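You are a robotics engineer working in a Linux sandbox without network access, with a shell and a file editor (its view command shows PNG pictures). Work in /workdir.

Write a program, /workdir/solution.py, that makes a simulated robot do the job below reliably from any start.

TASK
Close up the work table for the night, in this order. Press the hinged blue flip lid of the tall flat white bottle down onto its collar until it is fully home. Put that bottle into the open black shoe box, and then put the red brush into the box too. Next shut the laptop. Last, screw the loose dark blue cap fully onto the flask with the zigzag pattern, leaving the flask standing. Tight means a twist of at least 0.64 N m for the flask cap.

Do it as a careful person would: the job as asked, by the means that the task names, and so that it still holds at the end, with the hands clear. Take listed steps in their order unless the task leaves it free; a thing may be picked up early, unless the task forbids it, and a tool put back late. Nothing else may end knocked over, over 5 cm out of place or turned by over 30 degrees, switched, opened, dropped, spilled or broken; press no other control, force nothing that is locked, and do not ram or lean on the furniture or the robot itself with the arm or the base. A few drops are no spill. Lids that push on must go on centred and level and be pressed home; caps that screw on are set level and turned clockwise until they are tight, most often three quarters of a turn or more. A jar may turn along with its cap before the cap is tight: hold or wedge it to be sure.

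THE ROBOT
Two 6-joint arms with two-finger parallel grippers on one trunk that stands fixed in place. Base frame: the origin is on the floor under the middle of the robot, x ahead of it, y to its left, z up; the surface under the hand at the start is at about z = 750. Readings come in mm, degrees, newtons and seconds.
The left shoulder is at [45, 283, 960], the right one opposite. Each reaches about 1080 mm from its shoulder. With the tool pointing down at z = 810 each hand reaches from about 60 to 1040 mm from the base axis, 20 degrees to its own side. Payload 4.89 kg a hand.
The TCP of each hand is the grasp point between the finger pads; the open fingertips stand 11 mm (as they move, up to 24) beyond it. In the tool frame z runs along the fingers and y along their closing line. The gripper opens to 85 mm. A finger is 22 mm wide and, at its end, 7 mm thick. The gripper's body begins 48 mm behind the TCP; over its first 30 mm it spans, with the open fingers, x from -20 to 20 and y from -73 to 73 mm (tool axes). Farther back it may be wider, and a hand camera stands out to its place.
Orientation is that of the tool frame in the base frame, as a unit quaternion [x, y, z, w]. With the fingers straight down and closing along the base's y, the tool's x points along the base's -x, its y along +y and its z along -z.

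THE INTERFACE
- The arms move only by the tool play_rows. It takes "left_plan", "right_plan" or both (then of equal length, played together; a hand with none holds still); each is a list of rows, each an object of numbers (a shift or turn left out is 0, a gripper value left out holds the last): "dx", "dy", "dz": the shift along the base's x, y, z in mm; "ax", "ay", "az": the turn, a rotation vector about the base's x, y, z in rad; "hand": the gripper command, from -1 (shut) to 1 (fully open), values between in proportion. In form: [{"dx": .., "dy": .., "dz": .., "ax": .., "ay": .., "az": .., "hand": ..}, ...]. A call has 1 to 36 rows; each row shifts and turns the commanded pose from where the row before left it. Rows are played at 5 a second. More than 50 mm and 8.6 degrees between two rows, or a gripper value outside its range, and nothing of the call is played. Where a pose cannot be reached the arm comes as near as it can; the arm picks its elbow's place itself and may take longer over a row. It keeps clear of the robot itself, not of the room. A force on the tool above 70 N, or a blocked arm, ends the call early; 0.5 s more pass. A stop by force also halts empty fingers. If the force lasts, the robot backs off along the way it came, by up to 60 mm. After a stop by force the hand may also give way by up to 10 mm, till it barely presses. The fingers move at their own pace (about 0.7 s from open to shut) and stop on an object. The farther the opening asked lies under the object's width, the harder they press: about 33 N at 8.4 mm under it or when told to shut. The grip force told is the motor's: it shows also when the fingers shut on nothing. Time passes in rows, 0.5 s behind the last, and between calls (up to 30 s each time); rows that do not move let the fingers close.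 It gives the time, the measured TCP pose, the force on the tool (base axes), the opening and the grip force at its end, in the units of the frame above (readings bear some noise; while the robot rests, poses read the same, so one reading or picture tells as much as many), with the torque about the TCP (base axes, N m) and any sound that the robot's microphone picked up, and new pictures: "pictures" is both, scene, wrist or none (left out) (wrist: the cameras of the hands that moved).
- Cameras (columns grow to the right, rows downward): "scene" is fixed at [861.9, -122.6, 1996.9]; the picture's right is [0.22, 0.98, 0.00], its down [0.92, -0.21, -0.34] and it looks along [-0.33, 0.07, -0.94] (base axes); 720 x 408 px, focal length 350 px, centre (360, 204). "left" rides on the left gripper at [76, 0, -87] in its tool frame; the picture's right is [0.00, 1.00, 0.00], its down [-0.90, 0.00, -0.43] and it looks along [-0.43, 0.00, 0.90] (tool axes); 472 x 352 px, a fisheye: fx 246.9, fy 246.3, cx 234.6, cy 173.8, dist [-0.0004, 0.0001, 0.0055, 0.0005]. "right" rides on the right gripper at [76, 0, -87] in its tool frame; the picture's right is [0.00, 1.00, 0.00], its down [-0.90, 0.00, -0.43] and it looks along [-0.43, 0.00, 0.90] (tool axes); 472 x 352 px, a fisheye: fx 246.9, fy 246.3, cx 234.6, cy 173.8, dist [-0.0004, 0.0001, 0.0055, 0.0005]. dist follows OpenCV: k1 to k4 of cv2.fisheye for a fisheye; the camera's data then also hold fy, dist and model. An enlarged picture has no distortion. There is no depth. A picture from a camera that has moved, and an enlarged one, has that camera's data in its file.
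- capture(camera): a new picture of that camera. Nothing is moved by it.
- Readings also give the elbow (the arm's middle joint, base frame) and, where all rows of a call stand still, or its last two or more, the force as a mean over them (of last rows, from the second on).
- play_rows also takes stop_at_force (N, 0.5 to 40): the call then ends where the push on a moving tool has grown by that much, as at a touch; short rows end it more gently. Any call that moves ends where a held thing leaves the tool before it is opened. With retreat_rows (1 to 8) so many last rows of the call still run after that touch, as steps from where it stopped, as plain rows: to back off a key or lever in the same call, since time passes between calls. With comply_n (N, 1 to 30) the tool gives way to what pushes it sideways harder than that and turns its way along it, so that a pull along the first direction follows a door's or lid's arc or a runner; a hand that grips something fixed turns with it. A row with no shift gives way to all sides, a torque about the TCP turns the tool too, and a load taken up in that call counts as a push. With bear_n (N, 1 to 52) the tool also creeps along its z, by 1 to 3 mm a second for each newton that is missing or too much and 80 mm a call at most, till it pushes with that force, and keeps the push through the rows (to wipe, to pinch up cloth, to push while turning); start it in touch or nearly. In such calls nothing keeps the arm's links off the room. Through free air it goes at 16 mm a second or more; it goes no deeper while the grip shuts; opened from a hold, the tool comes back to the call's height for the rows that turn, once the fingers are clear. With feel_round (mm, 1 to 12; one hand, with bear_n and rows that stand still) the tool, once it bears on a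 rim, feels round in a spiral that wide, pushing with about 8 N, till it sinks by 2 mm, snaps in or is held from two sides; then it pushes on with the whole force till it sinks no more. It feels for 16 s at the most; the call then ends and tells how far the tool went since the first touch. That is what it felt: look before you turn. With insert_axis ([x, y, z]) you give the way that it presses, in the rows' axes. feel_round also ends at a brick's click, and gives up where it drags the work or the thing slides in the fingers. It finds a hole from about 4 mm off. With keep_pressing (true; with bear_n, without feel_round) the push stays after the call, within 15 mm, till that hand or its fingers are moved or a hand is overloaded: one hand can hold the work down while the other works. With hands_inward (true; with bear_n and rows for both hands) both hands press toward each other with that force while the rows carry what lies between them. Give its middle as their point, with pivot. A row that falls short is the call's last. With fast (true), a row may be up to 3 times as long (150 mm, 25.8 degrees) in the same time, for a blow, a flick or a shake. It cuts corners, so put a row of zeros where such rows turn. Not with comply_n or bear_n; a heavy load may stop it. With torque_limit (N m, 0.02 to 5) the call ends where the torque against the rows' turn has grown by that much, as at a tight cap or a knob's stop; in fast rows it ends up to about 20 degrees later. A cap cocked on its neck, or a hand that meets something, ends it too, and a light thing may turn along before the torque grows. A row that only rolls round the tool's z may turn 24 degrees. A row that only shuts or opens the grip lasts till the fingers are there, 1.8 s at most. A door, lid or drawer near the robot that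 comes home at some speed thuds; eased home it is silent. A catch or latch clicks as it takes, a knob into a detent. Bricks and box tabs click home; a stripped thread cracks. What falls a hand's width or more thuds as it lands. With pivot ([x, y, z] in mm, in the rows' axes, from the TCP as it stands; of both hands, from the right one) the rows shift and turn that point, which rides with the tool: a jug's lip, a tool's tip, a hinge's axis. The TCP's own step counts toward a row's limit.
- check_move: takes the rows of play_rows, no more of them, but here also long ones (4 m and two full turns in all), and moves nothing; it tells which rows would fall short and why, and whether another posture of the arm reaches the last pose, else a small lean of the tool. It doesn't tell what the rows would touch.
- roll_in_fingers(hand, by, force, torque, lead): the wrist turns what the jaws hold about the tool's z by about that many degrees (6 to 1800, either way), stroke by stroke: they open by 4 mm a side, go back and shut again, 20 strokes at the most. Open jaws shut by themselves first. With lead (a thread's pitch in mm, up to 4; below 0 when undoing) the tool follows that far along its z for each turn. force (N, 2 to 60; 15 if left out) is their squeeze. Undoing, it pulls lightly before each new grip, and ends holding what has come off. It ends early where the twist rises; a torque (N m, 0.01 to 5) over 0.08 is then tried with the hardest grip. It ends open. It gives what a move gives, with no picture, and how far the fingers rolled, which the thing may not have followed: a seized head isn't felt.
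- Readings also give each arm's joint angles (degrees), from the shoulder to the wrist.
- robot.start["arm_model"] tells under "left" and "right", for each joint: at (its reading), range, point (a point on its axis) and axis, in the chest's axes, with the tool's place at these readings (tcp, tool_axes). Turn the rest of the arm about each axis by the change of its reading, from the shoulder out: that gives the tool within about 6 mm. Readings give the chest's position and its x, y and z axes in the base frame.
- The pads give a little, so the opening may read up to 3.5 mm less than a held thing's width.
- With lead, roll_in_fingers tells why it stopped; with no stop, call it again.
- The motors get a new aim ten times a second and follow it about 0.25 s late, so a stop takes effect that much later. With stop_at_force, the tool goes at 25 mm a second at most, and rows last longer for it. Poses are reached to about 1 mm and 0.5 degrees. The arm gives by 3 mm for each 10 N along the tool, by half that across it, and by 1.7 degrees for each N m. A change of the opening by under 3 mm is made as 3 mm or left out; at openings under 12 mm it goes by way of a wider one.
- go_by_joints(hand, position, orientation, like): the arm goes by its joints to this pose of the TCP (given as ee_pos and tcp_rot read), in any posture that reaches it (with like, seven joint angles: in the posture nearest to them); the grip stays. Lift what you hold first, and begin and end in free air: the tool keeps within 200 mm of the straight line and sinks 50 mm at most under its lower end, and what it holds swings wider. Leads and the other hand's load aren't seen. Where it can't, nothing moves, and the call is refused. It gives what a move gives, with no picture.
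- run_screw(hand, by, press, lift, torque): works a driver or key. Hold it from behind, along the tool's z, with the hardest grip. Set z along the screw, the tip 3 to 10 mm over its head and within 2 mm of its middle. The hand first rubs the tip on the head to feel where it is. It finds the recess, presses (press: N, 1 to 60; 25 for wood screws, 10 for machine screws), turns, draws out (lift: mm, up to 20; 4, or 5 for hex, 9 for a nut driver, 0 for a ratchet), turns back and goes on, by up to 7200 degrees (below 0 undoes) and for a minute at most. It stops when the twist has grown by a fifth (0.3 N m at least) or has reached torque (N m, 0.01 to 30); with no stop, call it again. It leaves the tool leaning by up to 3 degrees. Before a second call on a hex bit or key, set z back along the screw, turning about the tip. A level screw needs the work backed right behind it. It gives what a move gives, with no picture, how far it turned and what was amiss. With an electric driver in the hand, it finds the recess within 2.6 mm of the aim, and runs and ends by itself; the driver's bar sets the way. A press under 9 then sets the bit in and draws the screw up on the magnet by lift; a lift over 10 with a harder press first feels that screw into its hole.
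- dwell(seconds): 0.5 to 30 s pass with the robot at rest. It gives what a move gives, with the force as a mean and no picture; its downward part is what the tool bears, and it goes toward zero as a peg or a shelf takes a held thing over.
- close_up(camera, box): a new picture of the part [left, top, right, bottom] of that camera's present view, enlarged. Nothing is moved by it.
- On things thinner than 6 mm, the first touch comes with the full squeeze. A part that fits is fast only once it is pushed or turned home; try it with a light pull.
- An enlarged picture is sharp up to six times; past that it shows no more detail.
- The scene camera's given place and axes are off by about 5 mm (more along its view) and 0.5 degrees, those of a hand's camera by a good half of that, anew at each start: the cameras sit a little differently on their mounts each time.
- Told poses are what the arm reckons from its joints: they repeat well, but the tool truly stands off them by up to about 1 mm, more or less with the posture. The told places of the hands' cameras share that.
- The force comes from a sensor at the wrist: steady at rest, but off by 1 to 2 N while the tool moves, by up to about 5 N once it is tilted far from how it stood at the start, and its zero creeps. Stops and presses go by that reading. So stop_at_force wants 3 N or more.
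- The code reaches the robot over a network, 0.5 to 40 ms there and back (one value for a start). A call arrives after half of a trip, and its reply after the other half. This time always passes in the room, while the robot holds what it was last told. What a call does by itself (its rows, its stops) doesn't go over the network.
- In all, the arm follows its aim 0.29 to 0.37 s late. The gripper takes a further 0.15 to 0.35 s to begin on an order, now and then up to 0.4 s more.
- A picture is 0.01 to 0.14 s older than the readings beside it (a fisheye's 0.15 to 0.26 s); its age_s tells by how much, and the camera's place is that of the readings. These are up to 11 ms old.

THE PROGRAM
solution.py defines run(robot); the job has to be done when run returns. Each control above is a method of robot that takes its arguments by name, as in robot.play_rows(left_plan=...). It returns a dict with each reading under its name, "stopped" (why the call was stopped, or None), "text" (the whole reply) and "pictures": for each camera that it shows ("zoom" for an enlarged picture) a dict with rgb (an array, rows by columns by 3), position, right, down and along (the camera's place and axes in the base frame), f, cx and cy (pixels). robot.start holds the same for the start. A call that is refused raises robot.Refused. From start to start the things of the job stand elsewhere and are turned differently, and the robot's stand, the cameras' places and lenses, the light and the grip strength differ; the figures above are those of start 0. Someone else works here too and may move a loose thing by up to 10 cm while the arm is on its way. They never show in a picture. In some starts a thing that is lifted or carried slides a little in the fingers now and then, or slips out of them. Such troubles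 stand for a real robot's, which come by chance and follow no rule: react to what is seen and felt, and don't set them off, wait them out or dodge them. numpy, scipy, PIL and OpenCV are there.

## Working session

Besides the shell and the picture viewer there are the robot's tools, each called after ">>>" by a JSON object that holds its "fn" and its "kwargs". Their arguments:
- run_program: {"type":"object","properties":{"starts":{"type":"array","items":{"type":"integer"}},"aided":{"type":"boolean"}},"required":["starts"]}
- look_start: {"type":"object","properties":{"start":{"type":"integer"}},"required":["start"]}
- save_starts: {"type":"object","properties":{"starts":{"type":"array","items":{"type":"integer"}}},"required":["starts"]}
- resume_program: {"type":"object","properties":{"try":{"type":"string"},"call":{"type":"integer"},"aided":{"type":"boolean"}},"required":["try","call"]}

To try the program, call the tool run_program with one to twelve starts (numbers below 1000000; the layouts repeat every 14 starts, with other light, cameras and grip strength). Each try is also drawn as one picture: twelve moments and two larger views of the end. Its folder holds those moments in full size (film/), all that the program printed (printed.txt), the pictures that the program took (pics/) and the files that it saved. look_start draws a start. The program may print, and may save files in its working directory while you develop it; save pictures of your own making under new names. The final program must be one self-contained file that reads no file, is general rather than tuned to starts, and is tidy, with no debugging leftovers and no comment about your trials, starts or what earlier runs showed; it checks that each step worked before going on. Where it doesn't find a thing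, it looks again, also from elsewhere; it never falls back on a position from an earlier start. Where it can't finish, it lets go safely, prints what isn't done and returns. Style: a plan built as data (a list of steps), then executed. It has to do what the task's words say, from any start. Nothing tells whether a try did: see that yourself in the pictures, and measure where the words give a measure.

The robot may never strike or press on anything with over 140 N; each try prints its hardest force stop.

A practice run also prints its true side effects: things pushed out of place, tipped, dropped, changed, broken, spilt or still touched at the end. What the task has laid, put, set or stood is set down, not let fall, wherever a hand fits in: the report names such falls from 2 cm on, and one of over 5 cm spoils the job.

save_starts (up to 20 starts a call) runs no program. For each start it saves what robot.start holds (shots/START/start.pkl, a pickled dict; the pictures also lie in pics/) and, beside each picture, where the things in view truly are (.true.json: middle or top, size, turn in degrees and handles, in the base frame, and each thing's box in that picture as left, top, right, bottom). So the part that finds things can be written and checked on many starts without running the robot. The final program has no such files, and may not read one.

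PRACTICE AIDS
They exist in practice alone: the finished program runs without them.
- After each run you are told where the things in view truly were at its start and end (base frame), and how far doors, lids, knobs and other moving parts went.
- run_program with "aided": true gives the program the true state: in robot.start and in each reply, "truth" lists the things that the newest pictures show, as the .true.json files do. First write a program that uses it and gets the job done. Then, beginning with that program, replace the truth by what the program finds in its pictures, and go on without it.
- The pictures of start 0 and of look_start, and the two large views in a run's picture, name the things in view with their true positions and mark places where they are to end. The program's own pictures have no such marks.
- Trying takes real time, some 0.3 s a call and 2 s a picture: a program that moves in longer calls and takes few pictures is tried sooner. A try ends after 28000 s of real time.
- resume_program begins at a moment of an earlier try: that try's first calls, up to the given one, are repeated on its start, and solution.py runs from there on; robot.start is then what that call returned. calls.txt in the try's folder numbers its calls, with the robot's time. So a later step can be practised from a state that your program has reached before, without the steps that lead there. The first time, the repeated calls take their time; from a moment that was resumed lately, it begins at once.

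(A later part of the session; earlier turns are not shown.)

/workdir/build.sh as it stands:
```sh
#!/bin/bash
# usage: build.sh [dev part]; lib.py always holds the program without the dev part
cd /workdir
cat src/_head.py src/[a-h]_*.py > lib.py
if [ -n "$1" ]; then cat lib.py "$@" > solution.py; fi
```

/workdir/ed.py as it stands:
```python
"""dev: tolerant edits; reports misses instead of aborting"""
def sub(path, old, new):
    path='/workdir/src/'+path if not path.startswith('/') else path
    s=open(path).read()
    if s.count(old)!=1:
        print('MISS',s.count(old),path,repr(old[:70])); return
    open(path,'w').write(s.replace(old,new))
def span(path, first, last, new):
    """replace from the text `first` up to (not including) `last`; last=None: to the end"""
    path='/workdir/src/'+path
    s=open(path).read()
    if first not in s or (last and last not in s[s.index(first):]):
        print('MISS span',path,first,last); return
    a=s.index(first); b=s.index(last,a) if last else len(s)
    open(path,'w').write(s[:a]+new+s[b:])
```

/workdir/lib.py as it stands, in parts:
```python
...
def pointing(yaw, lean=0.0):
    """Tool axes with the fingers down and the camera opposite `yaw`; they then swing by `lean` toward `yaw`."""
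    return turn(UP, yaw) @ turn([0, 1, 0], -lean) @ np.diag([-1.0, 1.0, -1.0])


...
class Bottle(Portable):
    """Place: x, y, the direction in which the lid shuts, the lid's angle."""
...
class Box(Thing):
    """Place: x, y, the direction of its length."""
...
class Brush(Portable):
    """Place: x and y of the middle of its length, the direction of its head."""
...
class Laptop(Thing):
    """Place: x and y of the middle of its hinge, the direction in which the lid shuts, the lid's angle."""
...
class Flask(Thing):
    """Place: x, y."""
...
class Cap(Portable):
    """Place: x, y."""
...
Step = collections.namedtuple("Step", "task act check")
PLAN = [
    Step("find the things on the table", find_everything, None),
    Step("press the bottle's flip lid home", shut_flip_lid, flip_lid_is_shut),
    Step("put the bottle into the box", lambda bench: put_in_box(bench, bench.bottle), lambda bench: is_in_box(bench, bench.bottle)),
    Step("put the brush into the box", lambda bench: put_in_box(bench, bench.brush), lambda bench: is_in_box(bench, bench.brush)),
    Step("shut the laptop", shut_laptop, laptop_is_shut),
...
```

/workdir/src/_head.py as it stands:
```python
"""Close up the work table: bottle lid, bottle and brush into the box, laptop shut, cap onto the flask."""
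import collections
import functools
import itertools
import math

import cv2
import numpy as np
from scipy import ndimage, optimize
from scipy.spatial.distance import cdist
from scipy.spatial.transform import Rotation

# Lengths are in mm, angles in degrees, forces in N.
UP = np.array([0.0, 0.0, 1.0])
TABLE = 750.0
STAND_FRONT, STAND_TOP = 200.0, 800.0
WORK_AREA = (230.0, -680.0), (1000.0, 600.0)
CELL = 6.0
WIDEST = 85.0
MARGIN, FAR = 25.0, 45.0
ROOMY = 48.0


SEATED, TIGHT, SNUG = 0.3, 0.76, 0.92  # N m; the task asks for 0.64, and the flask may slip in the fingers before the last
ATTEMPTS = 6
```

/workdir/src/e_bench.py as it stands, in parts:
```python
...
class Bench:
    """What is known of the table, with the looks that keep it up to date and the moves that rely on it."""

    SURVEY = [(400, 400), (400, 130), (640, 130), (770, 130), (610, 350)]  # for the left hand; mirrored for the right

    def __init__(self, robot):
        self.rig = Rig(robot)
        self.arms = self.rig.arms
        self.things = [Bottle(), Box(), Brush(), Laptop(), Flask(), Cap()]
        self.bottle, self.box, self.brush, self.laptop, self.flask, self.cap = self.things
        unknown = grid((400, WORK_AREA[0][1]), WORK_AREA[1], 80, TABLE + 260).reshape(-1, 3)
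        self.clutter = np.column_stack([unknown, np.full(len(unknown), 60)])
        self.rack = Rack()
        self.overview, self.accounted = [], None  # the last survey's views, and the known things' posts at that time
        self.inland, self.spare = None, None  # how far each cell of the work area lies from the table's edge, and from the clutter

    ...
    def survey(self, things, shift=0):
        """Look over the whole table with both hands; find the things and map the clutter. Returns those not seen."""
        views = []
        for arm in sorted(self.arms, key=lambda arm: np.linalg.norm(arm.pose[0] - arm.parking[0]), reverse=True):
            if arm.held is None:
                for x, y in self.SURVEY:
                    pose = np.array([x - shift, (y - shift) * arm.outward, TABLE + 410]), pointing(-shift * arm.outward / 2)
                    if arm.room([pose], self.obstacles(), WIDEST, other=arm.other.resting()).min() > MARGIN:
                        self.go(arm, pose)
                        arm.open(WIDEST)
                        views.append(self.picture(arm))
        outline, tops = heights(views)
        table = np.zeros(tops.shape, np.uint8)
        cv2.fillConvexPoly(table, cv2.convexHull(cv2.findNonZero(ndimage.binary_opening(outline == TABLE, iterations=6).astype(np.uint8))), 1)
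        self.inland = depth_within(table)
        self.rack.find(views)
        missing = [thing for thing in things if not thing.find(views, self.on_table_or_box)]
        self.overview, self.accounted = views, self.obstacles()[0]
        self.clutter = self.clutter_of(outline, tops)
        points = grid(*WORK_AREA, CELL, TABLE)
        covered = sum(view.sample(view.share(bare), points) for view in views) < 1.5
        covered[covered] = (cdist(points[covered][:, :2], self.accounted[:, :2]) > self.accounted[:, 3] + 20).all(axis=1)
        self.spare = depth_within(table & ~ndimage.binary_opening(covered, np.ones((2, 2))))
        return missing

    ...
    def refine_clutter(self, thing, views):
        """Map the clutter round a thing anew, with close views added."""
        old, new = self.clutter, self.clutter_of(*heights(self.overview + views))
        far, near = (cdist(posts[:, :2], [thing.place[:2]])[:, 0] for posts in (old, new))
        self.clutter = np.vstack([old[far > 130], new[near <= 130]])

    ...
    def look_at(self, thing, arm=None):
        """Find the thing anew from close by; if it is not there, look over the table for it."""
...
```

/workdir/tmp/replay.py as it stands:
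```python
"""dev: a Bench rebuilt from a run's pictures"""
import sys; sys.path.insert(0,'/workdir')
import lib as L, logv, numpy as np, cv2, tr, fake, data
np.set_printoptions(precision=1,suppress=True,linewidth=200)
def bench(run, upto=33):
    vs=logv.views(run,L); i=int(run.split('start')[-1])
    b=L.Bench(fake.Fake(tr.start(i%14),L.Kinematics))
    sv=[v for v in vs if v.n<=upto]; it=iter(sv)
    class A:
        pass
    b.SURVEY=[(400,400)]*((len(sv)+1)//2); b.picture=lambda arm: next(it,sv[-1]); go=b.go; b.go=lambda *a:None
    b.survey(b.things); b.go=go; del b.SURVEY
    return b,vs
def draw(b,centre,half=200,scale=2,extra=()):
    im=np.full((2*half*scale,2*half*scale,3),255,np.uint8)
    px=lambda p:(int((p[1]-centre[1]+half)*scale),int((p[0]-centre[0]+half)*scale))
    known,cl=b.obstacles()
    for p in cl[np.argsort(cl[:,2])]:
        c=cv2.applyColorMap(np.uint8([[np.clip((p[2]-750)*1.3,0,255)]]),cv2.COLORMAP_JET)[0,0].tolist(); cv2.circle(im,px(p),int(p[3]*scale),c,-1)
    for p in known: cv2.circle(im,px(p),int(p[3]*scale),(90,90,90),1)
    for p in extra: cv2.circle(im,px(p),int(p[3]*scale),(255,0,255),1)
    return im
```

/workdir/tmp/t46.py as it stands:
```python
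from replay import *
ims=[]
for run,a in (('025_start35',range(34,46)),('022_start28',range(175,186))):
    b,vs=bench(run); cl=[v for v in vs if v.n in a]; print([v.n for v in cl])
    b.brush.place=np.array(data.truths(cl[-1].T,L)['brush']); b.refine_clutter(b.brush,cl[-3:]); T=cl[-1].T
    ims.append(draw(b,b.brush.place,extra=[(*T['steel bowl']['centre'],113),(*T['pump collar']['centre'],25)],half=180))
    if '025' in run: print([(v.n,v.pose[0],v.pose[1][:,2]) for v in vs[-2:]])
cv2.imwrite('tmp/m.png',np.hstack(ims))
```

View /workdir/tmp/m.png

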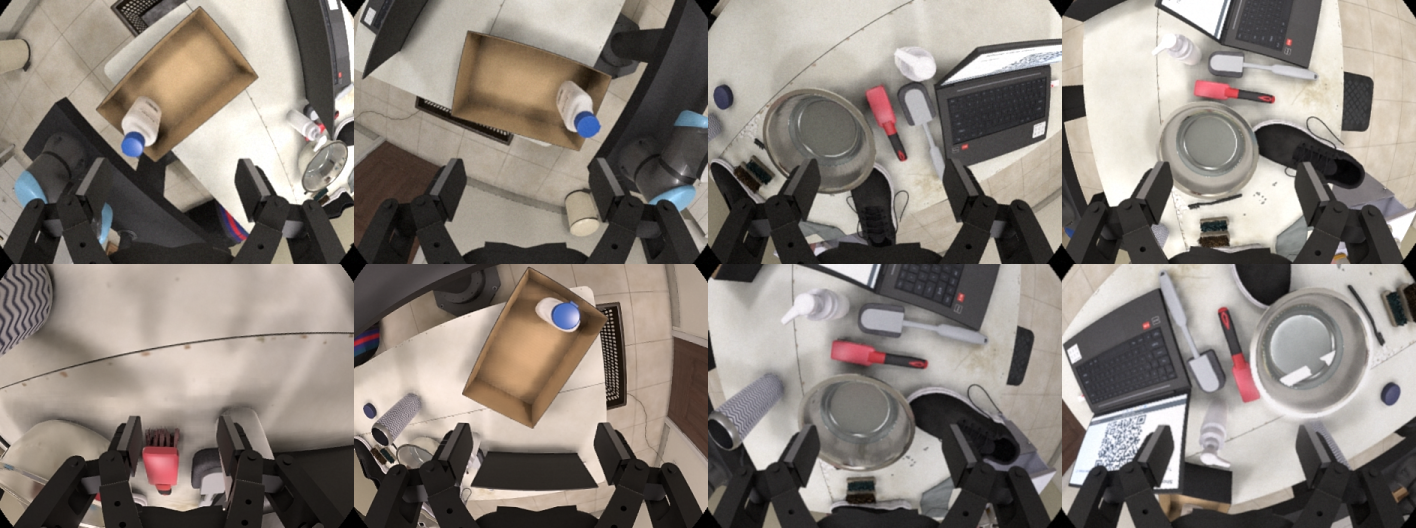

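```bash
cd /workdir && sed -i '1i import sys; sys.path.insert(0,"/workdir/tmp")' tmp/t46.py && sed -i "s/(('025_start35',range(34,46))/(('025_start35',range(63,72))/" tmp/t46.py && python tmp/t46.py
```

```text
[65, 68, 71]
[(71, array([ 743.2,  -21.9, 1031.4]), array([-0.,  0., -1.])), (74, array([652.3,  -4.5, 910.5]), array([ 0.2, -0. , -1. ]))]
[179, 182, 185]
```

View /workdir/tmp/m.png

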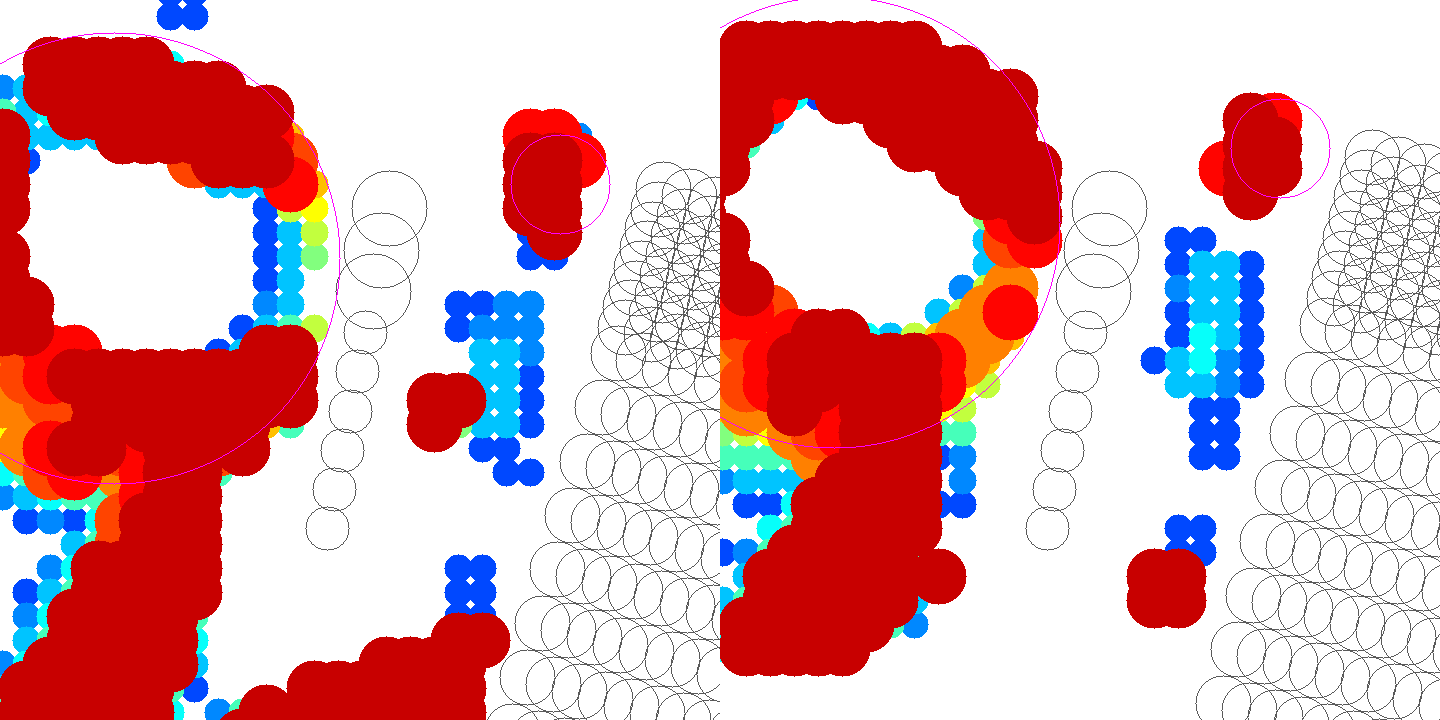

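```bash
cd /workdir && python - <<'E'
from ed import *
sub('e_bench.py','''    SURVEY = [(400, 400), (400, 130), (640, 130), (770, 130), (610, 350)]  # for the left hand; mirrored for the right''',
'''    # x, y and yaw of the left hand, mirrored for the right; the views from the far side tell the heights of things
    SURVEY = [(400, 400, 0), (400, 130, 0), (640, 130, 0), (770, 130, 0), (830, 60, -165), (830, 260, -155), (610, 350, 0)]''')
sub('e_bench.py','for x, y in self.SURVEY:','for x, y, yaw in self.SURVEY:')
sub('e_bench.py','pointing(-shift * arm.outward / 2)','pointing((yaw - shift / 2) * arm.outward if not yaw else yaw * arm.outward)')
sub('e_bench.py','''[Bottle(), Box(), Brush(), Laptop(), Flask(), Cap()]
        self.bottle, self.box,''','''[Box(), Bottle(), Brush(), Laptop(), Flask(), Cap()]
        self.box, self.bottle,''')
E
cat > tmp/x2.py <<'E'
def _x(bench):
    bench.refine_clutter(bench.brush, bench.look_at(bench.brush))
PLAN[1:] = [Step('x', _x, None)]
E
./build.sh src/dev.py tmp/x2.py; sed -i 's/\[(400,400)\]/[(400,400,0)]/' tmp/replay.py tmp/t32.py
```

```text
(no output)
```

>>> {"fn": "run_program", "kwargs": {"starts": [28,35,6,4], "aided": true}}

```text
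start 28: the program ran to its end; ended at 75 s after 42 calls; force stops 0; side effects: none; picture: runs/026_start28/film.png
truly, at the start (base frame, mm): cream cleaner flip lid middle [360.0, 52.0, 974.0], turned to 110.0 degrees (shut 0.0, open 150.0); cream cleaner middle [385.0, 35.0, 853.0], turned 56.0 degrees; shoe box middle [456.0, 375.0, 808.0], turned -173.0 degrees; red sole brush middle [726.0, 9.0, 770.0], turned 78.0 degrees; laptop lid middle [778.0, 268.0, 866.0], turned to 111.0 degrees (shut 0.0, open 111.0); zigzag-patterned flask middle [522.0, -465.0, 850.0], turned 49.0 degrees; foam cleaner pump middle [696.0, 77.0, 908.0], slid to -0.0 (shut 0.0, open 13.0); pump collar middle [700.0, 79.0, 823.0], turned -60.0 degrees; flask cap middle [500.0, -350.0, 761.0], turned 90.0 degrees; steel bowl middle [737.0, -144.0, 798.0], turned 90.0 degrees; narrow detail brush middle [732.0, -327.0, 755.0], turned 107.0 degrees; foam cleaner bottle middle [700.0, 79.0, 812.0], turned -60.0 degrees; stiff nylon shoe brush middle [725.0, -408.0, 768.0], turned 99.0 degrees
truly, at the end (base frame, mm): cream cleaner flip lid middle [360.0, 52.0, 974.0], turned to 110.0 degrees (shut 0.0, open 150.0); cream cleaner middle [385.0, 35.0, 853.0], turned 56.0 degrees; shoe box middle [456.0, 375.0, 808.0], turned -173.0 degrees; red sole brush middle [726.0, 9.0, 770.0], turned 78.0 degrees; laptop lid middle [778.0, 268.0, 866.0], turned to 111.0 degrees (shut 0.0, open 111.0); zigzag-patterned flask middle [522.0, -465.0, 850.0], turned 49.0 degrees; foam cleaner pump middle [696.0, 77.0, 908.0], slid to -0.0 (shut 0.0, open 13.0); pump collar middle [700.0, 79.0, 823.0], turned -60.0 degrees; foam cleaner bottle middle [700.0, 79.0, 812.0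], turned -60.0 degrees; long-handled scouring brush middle [882.0, 38.0, 767.0], turned 83.0 degrees; steel bowl middle [737.0, -144.0, 798.0], turned 90.0 degrees; laptop esc key middle [819.0, 120.0, 765.0], slid to -0.0 (shut 0.0, open 2.0); laptop grave key middle [834.0, 115.0, 765.0], slid to -0.0 (shut 0.0, open 2.0); laptop f one key middle [824.0, 138.0, 765.0], slid to -0.0 (shut 0.0, open 2.0); laptop tab key middle [854.0, 115.0, 765.0], slid to -0.0 (shut 0.0, open 2.0); laptop one key middle [839.0, 134.0, 765.0], slid to -0.0 (shut 0.0, open 2.0)
truly, parts that move: cream cleaner flip lid turns from 0 (shut) to 150 (open) degrees: 110 at the start, 110 to 110 on the way, 110 at the end; laptop lid turns from 0 (shut) to 111 (open) degrees: 111 at the start, 111 to 111 on the way, 111 at the end; foam cleaner pump slides from 0 (shut) to 13 (open) mm: -0 at the start, -0 to -0 on the way, -0 at the end; laptop grave key slides from 0 (shut) to 2 (open) mm: -0 at the start, -0 to -0 on the way, -0 at the end; laptop one key slides from 0 (shut) to 2 (open) mm: -0 at the start, -0 to -0 on the way, -0 at the end; laptop three key slides from 0 (shut) to 2 (open) mm: -0 at the start, -0 to -0 on the way, -0 at the end; laptop tab key slides from 0 (shut) to 2 (open) mm: -0 at the start, -0 to -0 on the way, -0 at the end; laptop w key slides from 0 (shut) to 2 (open) mm: -0 at the start, -0 to -0 on the way, -0 at the end
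1. find the things on the table
2. x
Done.

start 35: the program ran to its end; ended at 67 s after 41 calls; force stops 0; side effects: none; picture: runs/026_start35/film.png
truly, at the start (base frame, mm): cream cleaner flip lid middle [309.0, 92.0, 974.0], turned to 110.0 degrees (shut 0.0, open 150.0); cream cleaner middle [339.0, 94.0, 853.0], turned 93.0 degrees; shoe box middle [398.0, 338.0, 808.0], turned -44.0 degrees; red sole brush middle [676.0, 9.0, 770.0], turned 78.0 degrees; laptop lid middle [728.0, 268.0, 866.0], turned to 111.0 degrees (shut 0.0, open 111.0); zigzag-patterned flask middle [470.0, -91.0, 850.0], turned -54.0 degrees; foam cleaner pump middle [646.0, 77.0, 908.0], slid to -0.0 (shut 0.0, open 13.0); pump collar middle [650.0, 79.0, 823.0], turned -60.0 degrees; steel bowl middle [687.0, -144.0, 798.0], turned 90.0 degrees; foam cleaner bottle middle [650.0, 79.0, 812.0], turned -60.0 degrees; flask cap middle [450.0, -350.0, 761.0], turned 90.0 degrees; narrow detail brush middle [682.0, -327.0, 755.0], turned 107.0 degrees
truly, at the end (base frame, mm): cream cleaner flip lid middle [309.0, 92.0, 974.0], turned to 110.0 degrees (shut 0.0, open 150.0); cream cleaner middle [339.0, 94.0, 853.0], turned 93.0 degrees; shoe box middle [398.0, 338.0, 808.0], turned -44.0 degrees; red sole brush middle [676.0, 9.0, 770.0], turned 78.0 degrees; laptop lid middle [728.0, 268.0, 866.0], turned to 111.0 degrees (shut 0.0, open 111.0); zigzag-patterned flask middle [470.0, -91.0, 850.0], turned -54.0 degrees; foam cleaner pump middle [646.0, 77.0, 908.0], slid to -0.0 (shut 0.0, open 13.0); pump collar middle [650.0, 79.0, 823.0], turned -60.0 degrees; foam cleaner bottle middle [650.0, 79.0, 812.0], turned -60.0 degrees; long-handled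 scouring brush middle [832.0, 38.0, 767.0], turned 83.0 degrees; steel bowl middle [687.0, -144.0, 798.0], turned 90.0 degrees; laptop esc key middle [769.0, 120.0, 765.0], slid to -0.0 (shut 0.0, open 2.0); laptop grave key middle [784.0, 115.0, 765.0], slid to -0.0 (shut 0.0, open 2.0); laptop f one key middle [774.0, 138.0, 765.0], slid to -0.0 (shut 0.0, open 2.0); laptop tab key middle [804.0, 115.0, 765.0], slid to -0.0 (shut 0.0, open 2.0); laptop one key middle [789.0, 134.0, 765.0], slid to -0.0 (shut 0.0, open 2.0)
truly, parts that move: cream cleaner flip lid turns from 0 (shut) to 150 (open) degrees: 110 at the start, 110 to 110 on the way, 110 at the end; laptop lid turns from 0 (shut) to 111 (open) degrees: 111 at the start, 111 to 111 on the way, 111 at the end; foam cleaner pump slides from 0 (shut) to 13 (open) mm: -0 at the start, -0 to -0 on the way, -0 at the end; tongue of the black right trainer turns from 0 (shut) to 50 (open) degrees: -0 at the start, -0 to -0 on the way, -0 at the end; tongue of the black left trainer turns from 0 (shut) to 50 (open) degrees: -0 at the start, -0 to -0 on the way, -0 at the end; laptop grave key slides from 0 (shut) to 2 (open) mm: -0 at the start, -0 to -0 on the way, -0 at the end; laptop one key slides from 0 (shut) to 2 (open) mm: -0 at the start, -0 to -0 on the way, -0 at the end; laptop two key slides from 0 (shut) to 2 (open) mm: -0 at the start, -0 to -0 on the way, -0 at the end
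1. find the things on the table
2. x
Done.

start 6: the program ran to its end; ended at 73 s after 42 calls; force stops 0; side effects: none; picture: runs/026_start6/film.png
truly, at the start (base frame, mm): cream cleaner flip lid middle [504.0, -11.0, 974.0], turned to 110.0 degrees (shut 0.0, open 150.0); cream cleaner middle [534.0, -11.0, 853.0], turned 90.0 degrees; shoe box middle [596.0, 355.0, 808.0], turned 90.0 degrees; red sole brush middle [676.0, -41.0, 770.0], turned 78.0 degrees; laptop lid middle [728.0, 218.0, 866.0], turned to 111.0 degrees (shut 0.0, open 111.0); zigzag-patterned flask middle [392.0, -107.0, 850.0], turned -31.0 degrees; foam cleaner pump middle [646.0, 27.0, 908.0], slid to -0.0 (shut 0.0, open 13.0); pump collar middle [650.0, 29.0, 823.0], turned -60.0 degrees; steel bowl middle [687.0, -194.0, 798.0], turned 90.0 degrees
truly, at the end (base frame, mm): cream cleaner flip lid middle [504.0, -11.0, 974.0], turned to 110.0 degrees (shut 0.0, open 150.0); cream cleaner middle [534.0, -11.0, 853.0], turned 90.0 degrees; shoe box middle [596.0, 355.0, 808.0], turned 90.0 degrees; red sole brush middle [676.0, -41.0, 770.0], turned 78.0 degrees; laptop lid middle [728.0, 218.0, 866.0], turned to 111.0 degrees (shut 0.0, open 111.0); zigzag-patterned flask middle [392.0, -107.0, 850.0], turned -31.0 degrees; foam cleaner pump middle [646.0, 27.0, 908.0], slid to -0.0 (shut 0.0, open 13.0); pump collar middle [650.0, 29.0, 823.0], turned -60.0 degrees; foam cleaner bottle middle [650.0, 29.0, 812.0], turned -60.0 degrees; long-handled scouring brush middle [832.0, -12.0, 767.0], turned 83.0 degrees; steel bowl middle [687.0, -194.0, 798.0], turned 90.0 degrees; laptop esc key middle [769.0, 70.0, 765.0], slid to -0.0 (shut 0.0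, open 2.0); laptop grave key middle [784.0, 65.0, 765.0], slid to -0.0 (shut 0.0, open 2.0); laptop f one key middle [774.0, 88.0, 765.0], slid to -0.0 (shut 0.0, open 2.0); laptop tab key middle [804.0, 65.0, 765.0], slid to -0.0 (shut 0.0, open 2.0); laptop one key middle [789.0, 84.0, 765.0], slid to -0.0 (shut 0.0, open 2.0)
truly, parts that move: cream cleaner flip lid turns from 0 (shut) to 150 (open) degrees: 110 at the start, 110 to 110 on the way, 110 at the end; laptop lid turns from 0 (shut) to 111 (open) degrees: 111 at the start, 111 to 111 on the way, 111 at the end; foam cleaner pump slides from 0 (shut) to 13 (open) mm: -0 at the start, -0 to -0 on the way, -0 at the end; tongue of the black right trainer turns from 0 (shut) to 50 (open) degrees: -0 at the start, -0 to -0 on the way, -0 at the end; laptop grave key slides from 0 (shut) to 2 (open) mm: -0 at the start, -0 to -0 on the way, -0 at the end; laptop tab key slides from 0 (shut) to 2 (open) mm: -0 at the start, -0 to -0 on the way, -0 at the end; tongue of the black left trainer turns from 0 (shut) to 50 (open) degrees: -0 at the start, -0 to -0 on the way, -0 at the end; laptop one key slides from 0 (shut) to 2 (open) mm: -0 at the start, -0 to -0 on the way, -0 at the end
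1. find the things on the table
2. x
Done.

start 4: the program ran to its end; ended at 68 s after 41 calls; force stops 0; side effects: none; picture: runs/026_start4/film.png
truly, at the start (base frame, mm): cream cleaner flip lid middle [431.0, 110.0, 974.0], turned to 110.0 degrees (shut 0.0, open 150.0); cream cleaner middle [431.0, 79.0, 853.0], turned -1.0 degrees; shoe box middle [429.0, 289.0, 808.0], turned 103.0 degrees; red sole brush middle [676.0, 59.0, 770.0], turned 79.0 degrees; laptop lid middle [727.0, 318.0, 866.0], turned to 111.0 degrees (shut 0.0, open 111.0); zigzag-patterned flask middle [436.0, -89.0, 850.0], turned -26.0 degrees; foam cleaner pump middle [646.0, 127.0, 908.0], slid to -0.0 (shut 0.0, open 13.0); pump collar middle [650.0, 129.0, 823.0], turned -60.0 degrees; foam cleaner bottle middle [650.0, 129.0, 812.0], turned -60.0 degrees
truly, at the end (base frame, mm): cream cleaner flip lid middle [431.0, 110.0, 974.0], turned to 110.0 degrees (shut 0.0, open 150.0); cream cleaner middle [431.0, 79.0, 853.0], turned -1.0 degrees; shoe box middle [429.0, 289.0, 808.0], turned 103.0 degrees; red sole brush middle [676.0, 59.0, 770.0], turned 79.0 degrees; laptop lid middle [727.0, 318.0, 866.0], turned to 111.0 degrees (shut 0.0, open 111.0); zigzag-patterned flask middle [436.0, -89.0, 850.0], turned -26.0 degrees; foam cleaner pump middle [646.0, 127.0, 908.0], slid to -0.0 (shut 0.0, open 13.0); pump collar middle [650.0, 129.0, 823.0], turned -60.0 degrees; foam cleaner bottle middle [650.0, 129.0, 812.0], turned -60.0 degrees; long-handled scouring brush middle [832.0, 89.0, 767.0], turned 83.0 degrees; steel bowl middle [687.0, -93.0, 798.0], turned 90.0 degrees; laptop esc key middle [768.0, 170.0, 765.0], slid to -0.0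 (shut 0.0, open 2.0); laptop grave key middle [784.0, 166.0, 765.0], slid to -0.0 (shut 0.0, open 2.0); laptop f one key middle [773.0, 188.0, 765.0], slid to -0.0 (shut 0.0, open 2.0); laptop tab key middle [804.0, 165.0, 765.0], slid to -0.0 (shut 0.0, open 2.0); laptop one key middle [789.0, 184.0, 765.0], slid to -0.0 (shut 0.0, open 2.0)
truly, parts that move: cream cleaner flip lid turns from 0 (shut) to 150 (open) degrees: 110 at the start, 110 to 110 on the way, 110 at the end; laptop lid turns from 0 (shut) to 111 (open) degrees: 111 at the start, 111 to 111 on the way, 111 at the end; foam cleaner pump slides from 0 (shut) to 13 (open) mm: -0 at the start, -0 to -0 on the way, -0 at the end; tongue of the black right trainer turns from 0 (shut) to 50 (open) degrees: -0 at the start, -0 to -0 on the way, -0 at the end; tongue of the black left trainer turns from 0 (shut) to 50 (open) degrees: -0 at the start, -0 to -0 on the way, -0 at the end; laptop esc key slides from 0 (shut) to 2 (open) mm: -0 at the start, -0 to -0 on the way, -0 at the end; laptop f one key slides from 0 (shut) to 2 (open) mm: -0 at the start, -0 to -0 on the way, -0 at the end; laptop grave key slides from 0 (shut) to 2 (open) mm: -0 at the start, -0 to -0 on the way, -0 at the end
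1. find the things on the table
2. x
Done.
```

```bash
cd /workdir && ls && ls src tmp | head -100 && wc -l src/*.py && cat build.sh
```

```text
__pycache__
build.sh
data.py
ed.py
fake.py
lib.py
logv.py
pics
res.sh
runs
shots
solution.py
src
start0
tmp
tools_mont.py
tr.py
src:
_head.py
a_geometry.py
b_robot.py
c_view.py
d1.py
d_things.py
dev.py
e1.py
e2.py
e3.py
e4.py
e5.py
e6.py
e7.py
e_bench.py
f_steps.py
g_cap.py
h_plan.py
x_core.py

tmp:
a
a.txt
b
b.txt
c
d
data.pkl
dv.sh
geo.py
m.png
m0.png
m1.png
m2.png
replay.py
resume.py
slips.py
t1.py
t10.py
t11.py
t12.py
t13.py
t14.py
t15.py
t2.py
t20.py
t21.py
t22.py
t23.py
t24.py
t25.py
t26.py
t27.py
t28.py
t30.py
t31.py
t32.py
t33.py
t34.py
t35.py
t36.py
t37.py
t38.py
t39.py
t40.py
t41.py
t42.py
t43.py
t44.py
t45.py
t46.py
t5.py
t6.py
t7.py
t8.py
t9.py
x1.py
x2.py
   25 src/_head.py
  114 src/a_geometry.py
  266 src/b_robot.py
  213 src/c_view.py
   47 src/d1.py
  353 src/d_things.py
   67 src/dev.py
   35 src/e1.py
   36 src/e2.py
   23 src/e3.py
   55 src/e4.py
   30 src/e5.py
   15 src/e6.py
   15 src/e7.py
  182 src/e_bench.py
  281 src/f_steps.py
  189 src/g_cap.py
   63 src/h_plan.py
   43 src/x_core.py
 2052 total
#!/bin/bash
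# usage: build.sh [dev part]; lib.py always holds the program without the dev part
cd /workdir
cat src/_head.py src/[a-h]_*.py > lib.py
if [ -n "$1" ]; then cat lib.py "$@" > solution.py; fi
```

```bash
cd /workdir && cat src/_head.py src/a_geometry.py src/b_robot.py
```

```text
"""Close up the work table: bottle lid, bottle and brush into the box, laptop shut, cap onto the flask."""
import collections
import functools
import itertools
import math

import cv2
import numpy as np
from scipy import ndimage, optimize
from scipy.spatial.distance import cdist
from scipy.spatial.transform import Rotation

# Lengths are in mm, angles in degrees, forces in N.
UP = np.array([0.0, 0.0, 1.0])
TABLE = 750.0
STAND_FRONT, STAND_TOP = 200.0, 800.0
WORK_AREA = (230.0, -680.0), (1000.0, 600.0)
CELL = 6.0
WIDEST = 85.0
MARGIN, FAR = 25.0, 45.0
ROOMY = 48.0


SEATED, TIGHT, SNUG = 0.3, 0.76, 0.92  # N m; the task asks for 0.64, and the flask may slip in the fingers before the last
ATTEMPTS = 6
# --------------------------------------------------------------------------- geometry

def unit(v):
    v = np.asarray(v, float)
    return v / max(np.linalg.norm(v), 1e-9)


def wrap(degrees, period=360.0):
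    return (degrees + period / 2) % period - period / 2


def heading(degrees):
    return np.array([math.cos(math.radians(degrees)), math.sin(math.radians(degrees)), 0.0])


def azimuth(v):
    return math.degrees(math.atan2(v[1], v[0]))


def at(point, z):
    """The point over or under `point` at the height z."""
    return np.array([point[0], point[1], z], float)


def apart(a, b):
    """Distance between two points as seen from above."""
    return math.hypot(a[0] - b[0], a[1] - b[1])


def cross(a, b):
    return np.array([a[1] * b[2] - a[2] * b[1], a[2] * b[0] - a[0] * b[2], a[0] * b[1] - a[1] * b[0]])


def turn(axis, degrees):
    """Matrix of a turn about an axis."""
    return cv2.Rodrigues(unit(axis) * math.radians(degrees))[0]


def angle_about(axis, a, b):
    """The turn about a unit axis that takes the direction a to b."""
    return math.degrees(math.atan2(axis @ cross(a, b), a @ b - (axis @ a) * (axis @ b)))


def pointing(yaw, lean=0.0):
    """Tool axes with the fingers down and the camera opposite `yaw`; they then swing by `lean` toward `yaw`."""
    return turn(UP, yaw) @ turn([0, 1, 0], -lean) @ np.diag([-1.0, 1.0, -1.0])


def between(start, end, step=40.0, angle=8.0):
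    """Poses on the straight way from one pose to another, without the first."""
    shift = end[0] - start[0]
    spin = Rotation.from_matrix(end[1] @ start[1].T).as_rotvec()
    count = int(max(1, math.ceil(np.linalg.norm(shift) / step), math.ceil(math.degrees(np.linalg.norm(spin)) / angle)))
    return [(start[0] + shift * k / count, cv2.Rodrigues(spin * k / count)[0] @ start[1]) for k in range(1, count + 1)]


class Kinematics:
    """One arm: three parallel pitch joints between a base joint and a two-joint wrist."""

    def __init__(self, model, chest):
        real = [i for i, (low, high) in enumerate(model["range"]) if high > low]
        self.real = real
        self.rest = np.array(model["at"])[real]
        self.limits = np.array(model["range"])[real]
        self.point = np.array(model["point"])[real] + chest
        self.axis = np.array([unit(a) for a in np.array(model["axis"])[real]])
        self.tcp = np.array(model["tcp"]) + chest
        self.tool = Rotation.from_matrix(np.array(model["tool_axes"]).T).as_matrix()
        self.wrist = self.point[4] + self.axis[4] * ((self.point[5] - self.point[4]) @ self.axis[4])
        self.base = self.point[0]

    def links(self, joints):
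        """Shoulder, elbow and the three wrist points at these joint angles."""
        rot, shift, places = np.eye(3), np.zeros(3), []
        for point, axis, change in zip(self.point[:5], self.axis, joints - self.rest):
            places.append(rot @ point + shift)
            rot = rot @ turn(axis, change)
            shift = places[-1] - rot @ point
        return np.array(places[1:] + [rot @ self.wrist + shift])

    def solve(self, position, rot, flipped=False):
        """Joint angles (elbow up) for a pose, or None; `flipped` picks the wrist's other posture."""
        point, axis, pitch_axis = self.point, self.axis, self.axis[1]
        whole = rot @ self.tool.T
        reach = position + whole @ (self.wrist - self.tcp) - self.base
        aside = pitch_axis @ (self.wrist - self.base) / max(math.hypot(*reach[:2]), 1e-6)
        if abs(aside) > 0.9:
            return None
        swing = angle_about(axis[0], pitch_axis, heading(azimuth(reach) + 90 - math.degrees(math.asin(aside))))
        swung = turn(axis[0], swing)
        roll_axis = swung.T @ whole @ axis[5]
        side = np.sign(axis[4] @ cross(pitch_axis, axis[5])) * (-1 if flipped else 1)
        pitch = angle_about(pitch_axis, axis[4], side * unit(cross(pitch_axis, roll_axis)))
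        pitched = turn(pitch_axis, pitch)
        bend = angle_about(axis[4], axis[5], pitched.T @ roll_axis)
        left_over = (swung @ pitched @ turn(axis[4], bend)).T @ whole
        roll = angle_about(axis[5], self.tool[:, 0], left_over @ self.tool[:, 0])
        goal = self.base + swung.T @ reach - pitched @ (self.wrist - point[3]) - point[1]
        upper, fore, goal = (v - pitch_axis * (v @ pitch_axis) for v in (point[2] - point[1], point[3] - point[2], goal))
        cosine = (goal @ goal - upper @ upper - fore @ fore) / (2 * np.linalg.norm(upper) * np.linalg.norm(fore))
        if abs(cosine) > 1:
            return None
        elbow = math.degrees(math.acos(cosine)) - angle_about(pitch_axis, upper, fore)
        shoulder = angle_about(pitch_axis, upper + turn(pitch_axis, elbow) @ fore, goal)
        tilt = (pitch - shoulder - elbow) * np.sign(axis[3] @ pitch_axis)
        middle = self.limits.mean(axis=1)
        return middle + wrap(self.rest + [swing, shoulder, elbow, tilt, bend, roll] - middle)

    def slack(self, joints):
        """Degrees left to the nearest joint end, stretched elbow or straight wrist."""
        if joints is None:
            return -180.0
        ends = np.minimum(joints - self.limits[:, 0], self.limits[:, 1] - joints)
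        return min(ends.min(), ends[2] - 5, joints[2] - 15, abs(joints[4]) - 12)


# --------------------------------------------------------------------------- room for the arms

def fingertip(opening):
    """How far the fingertips stand beyond the TCP."""
    return float(np.interp(opening, [0, 38, 66, 85], [23.4, 22.0, 17.0, 10.5]))


@functools.lru_cache(maxsize=64)
def gripper_balls(opening):
    """The hand as balls (x, y, z, radius) in its tool frame."""
    pad, tip = opening / 2, fingertip(opening)
    half = [(x, pad + 5, tip - z, 7) for x in (-5, 5) for z in (7, 18, 30)]
    half += [(0, pad + 10, tip - 45, 16), (0, pad + 22, tip - 51, 14), (0, pad / 2 + 10, -52, 19),
             (0, pad / 2 + 40, -62, 14), (0, pad / 4 + 50, -84, 14), (0, 22, -80, 24), (-41, 7, -100, 16),
             (-41, 7, -115, 16), (84, 3, -104, 18)]
    middle = [(0, 0, -70, 22), (6, 0, -63, 15), (0, 0, -125, 39), (0, 0, -150, 39), (0, 0, -175, 39), (0, 0, -205, 42), (55, 0, -119, 10)]
    return np.array(half + [(x, -y, z, r) for x, y, z, r in half] + middle, float)


def arm_balls(links):
    """The arm's links as balls in the base frame."""
    shoulder, elbow, first, second, third = links
    across = unit(second - first)
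    pieces = [(shoulder, elbow + 135 * across, 62, 8), (elbow + 135 * across, elbow, 62, 3), (elbow, first, 46, 10),
              (first - 15 * across, second, 46, 4), (second - 15 * unit(third - second), third + 15 * unit(third - second), 46, 4)]
    return np.vstack([np.column_stack([np.linspace(a, b, count), np.full(count, radius)]) for a, b, radius, count in pieces])


def composed(frame, pose):
    """A pose given in a frame, in the base frame."""
    return frame[0] + frame[1] @ pose[0], frame[1] @ pose[1]


def inverse(pose):
    return -pose[1].T @ pose[0], pose[1].T


def raised(pose, height):
    return pose[0] + height * UP, pose[1]


def backed(pose, distance):
    """The pose drawn back along the fingers."""
    return pose[0] - distance * pose[1][:, 2], pose[1]


def alike(pose, other):
    return np.linalg.norm(pose[0] - other[0]) < 22 and np.trace(pose[1].T @ other[1]) > 2.95


def placed(balls, pose):
    """Balls given in a frame, in the base frame."""
    return np.column_stack([balls[:, :3] @ pose[1].T + pose[0], balls[:, 3]])


def gap_to_posts(balls, posts):
    """Least gap between balls and upright posts (x, y, top, radius)."""
    balls = balls[balls[:, 2] - balls[:, 3] < posts[:, 2].max(initial=0) + FAR]
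    if len(balls):
        low, high = (balls[:, :3] - balls[:, 3:]).min(axis=0) - FAR, (balls[:, :2] + balls[:, 3:]).max(axis=0) + FAR
        posts = posts[(posts[:, :3] + posts[:, 3:] > low).all(axis=1) & (posts[:, :2] - posts[:, 3:] < high).all(axis=1)]
    if not len(balls) or not len(posts):
        return FAR
    beside = np.maximum(cdist(balls[:, :2], posts[:, :2]) - posts[:, 3], 0)
    above = np.maximum(balls[:, 2, None] - posts[:, 2], 0)
    return min(FAR, float((np.hypot(beside, above) - balls[:, 3, None]).min()))


def gap_between(balls, others):
    return float((cdist(balls[:, :3], others[:, :3]) - balls[:, 3, None] - others[:, 3]).min())


class Failed(Exception):
    """An attempt at a step did not work."""


class Arm:
    """One arm: its readings, what it could do, and its moves."""

    def __init__(self, rig, name):
        self.rig, self.name = rig, name
        self.model = Kinematics(rig.state["arm_model"][name], np.array(rig.state["chest position"]))
        self.outward = math.copysign(1, self.model.base[1])
        self.camera = self.pose[1].T @ (rig.state["pictures"][name]["position"] - self.pose[0])
        self.camera_shift = np.zeros(3)  # measured error of the camera's told place, in tool axes
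        self.parking = at(self.model.base + 370 * heading(48 * self.outward), TABLE + 440), pointing(20 * self.outward)
        self.parked = self.balls(self.parking, WIDEST)
        self.held, self.grasp, self.load = None, None, np.zeros((0, 4))
        self.shunned = []  # poses that the hand was kept from

    def read(self, what):
        return self.rig.state[f"{self.name}_{what}"]

    @property
    def other(self):
        return next(arm for arm in self.rig.arms if arm is not self)

    @property
    def pose(self):
        return np.array(self.read("ee_pos")), Rotation.from_quat(self.read("tcp_rot")).as_matrix()

    @property
    def opening(self):
        return self.read("grip_width")

    def holds(self, thing, grasp=None):
        """Note what is in the fingers; with a grasp it is carried along."""
        self.held, self.grasp, self.load = thing, grasp, np.zeros((0, 4))
        if grasp is not None:
            self.load = placed(np.vstack([thing.balls(), thing.balls() - [0, 0, thing.slide / 2, 0]]), inverse(grasp))

    def bearing(self, point):
        return azimuth(point - self.model.base)

    def balls(self, pose, opening):
        """Arm and hand at a pose that is within reach."""
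        return np.vstack([arm_balls(self.model.links(self.model.solve(*pose))), placed(gripper_balls(opening), pose)])

    def body(self):
        joints = np.array(self.read("joint angles"))[self.model.real]
        hand = np.vstack([gripper_balls(self.opening), self.load])
        return np.vstack([arm_balls(self.model.links(joints)), placed(hand, self.pose)])

    def resting(self):
        """The arm's balls while the other arm works."""
        return self.parked if self.held is None else self.body()

    def reaches(self, poses, slack=4.0):
        """Whether the joints can follow these neighbouring poses with some degrees to spare."""
        last = None
        for pose in poses:
            joints = self.model.solve(*pose)
            if self.model.slack(joints) < slack or (last is not None and np.abs(joints - last).max() > 60):
                return False
            last = joints
        return True

    def room(self, poses, obstacles, opening, load=None, other=None):
        """Least gaps along the poses: to known things, furniture and the other arm's balls; to the clutter."""
        if not self.reaches(poses):
            return np.full(2, -math.inf)
        least = np.full(2, FAR)
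        if other is not None:
            other = other + np.outer(other[:, 3] > 60, [0, 0, 0, 30])  # the robot keeps farther from its upper arms
        for pose in poses:
            balls = self.balls(pose, opening)
            bulky = balls[balls[:, 3] > 17]
            floor = np.where(bulky[:, 0] < STAND_FRONT + bulky[:, 3], STAND_TOP, TABLE)
            balls = balls if load is None else np.vstack([balls, placed(load, pose)])
            least = np.minimum(least, [gap_to_posts(balls, posts) for posts in obstacles])
            least[0] = min(least[0], (bulky[:, 2] - bulky[:, 3] - floor).min(), FAR if other is None else gap_between(balls, other))
        return least

    def route(self, start, goal, height, tuck):
        """Poses up to a height, round the arm's base (nearer to it by `tuck`) and down to the goal, turning the way the wrist allows."""
        def polar(pose):
            yaw = azimuth(pose[1][:, 1]) - 90
            lean = math.degrees(math.atan2(pose[1][:, 2] @ heading(yaw), -pose[1][2, 2]))
            roll = self.model.solve(at(pose[0], TABLE + 200), pointing(yaw))
            bearing = self.bearing(pose[0])
            turned = wrap(yaw - bearing) if roll is None else self.outward * roll[5] + wrap(yaw - bearing - self.outward * roll[5])
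            return np.array([apart(pose[0], self.model.base), bearing, max(pose[0][2], height), turned, lean])

        def pose_of(radius, bearing, z, turned, lean):
            return at(self.model.base + radius * heading(bearing), z), pointing(bearing + turned, lean)

        rows = np.linspace(polar(start), polar(goal), 13)
        rows[:, 0] -= tuck * np.sin(np.linspace(0, math.pi, len(rows)))
        corners = [start, *(pose_of(*row) for row in rows), goal]
        return thinned([pose for a, b in zip(corners, corners[1:]) for pose in between(a, b, 10, 2)], start)

    def find_route(self, goal, obstacles):
        """The lowest route that keeps the margin, or as much of it as its two ends do; None if there is none."""
        start, other = self.pose, self.other.body()
        first, last = (self.room([pose], obstacles, self.opening, self.load, other) for pose in (start, goal))
        if last[0] < 0:
            return None
        needed = np.minimum(MARGIN, (np.minimum(first, last) if first[0] > -math.inf else last) - 3)
        for tuck, height in itertools.product((0, 120, 200, -120), np.arange(min(start[0][2], goal[0][2]), TABLE + 560, 25)):
            poses = self.route(start, goal, height, tuck)
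            if (self.room(poses, obstacles, self.opening, self.load, other) >= needed).all():
                return poses
        return None

    def rows(self, poses, step, angle=8.0):
        rows, last = [], self.pose
        for corner in poses:
            for pose in between(last, corner, step, angle):
                spin = Rotation.from_matrix(pose[1] @ last[1].T).as_rotvec()
                rows.append(dict(zip(("dx", "dy", "dz", "ax", "ay", "az"), map(float, [*(pose[0] - last[0]), *spin]))))
                last = pose
        return rows

    def play(self, rows, **options):
        """Play rows in as many calls as they need; True if all were played."""
        for first in range(0, len(rows), 36):
            if self.rig.call("play_rows", **{f"{self.name}_plan": rows[first:first + 36]}, **options)["stopped"]:
                return False
        return True

    def follow(self, poses, step=45.0, **options):
        """Go through the poses on straight lines; True if nothing kept the hand from the last."""
        return self.play(self.rows(poses, step), **options) and np.linalg.norm(self.pose[0] - poses[-1][0]) < 8

    def touch(self, pose, step, force):
        """Feel toward a pose; True if the hand met something. A load that slides stops it too, but not twice at one spot."""
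        last = None
        for _ in range(4):
            if self.follow([pose], step, stop_at_force=force):
                return False
            if "force" not in (self.rig.state["stopped"] or "") or (last is not None and np.linalg.norm(self.pose[0] - last) < 3):
                break
            last = self.pose[0]
        return True

    def shift(self, by, step=45.0, **options):
        position, rot = self.pose
        return self.follow([(position + by, rot)], step, **options)

    def settle(self, pose, tolerance=0.6):
        """Take out what a move or a load has left between the hand and a pose."""
        for _ in range(3):
            if np.linalg.norm(self.pose[0] - pose[0]) < tolerance:
                return
            self.follow([pose])

    def open(self, width):
        if abs(self.opening - width) > 2:
            self.play([{"hand": 2 * width / WIDEST - 1}])

    def squeeze(self):
        """Shut the jaws; returns their opening."""
        self.play([{"hand": -1.0}])
        return self.opening

    def twist(self):
        """The torque about the upright at rest."""
        self.play([{"dx": 0.0}] * 3)
        return self.read("moment")[2]


def thinned(poses, start):
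    """As few of a path's close poses as keep its rows short enough and its corners."""
    kept, last = [], start
    for pose, ahead in zip(poses, poses[1:]):
        came, goes = pose[0] - last[0], ahead[0] - pose[0]
        corner = np.linalg.norm(came) > 3 and np.linalg.norm(goes) > 1 and unit(came) @ unit(goes) < 0.8
        if corner or len(between(last, ahead, 44, 8)) > 1:
            kept.append(pose)
            last = pose
    return kept + poses[-1:]


class Rig:
    """The robot, with its newest readings."""

    def __init__(self, robot):
        self.robot, self.state = robot, dict(robot.start)
        self.arms = [Arm(self, "left"), Arm(self, "right")]

    def call(self, name, **arguments):
        reply = getattr(self.robot, name)(**arguments)
        self.state.update(reply)
        return reply
```

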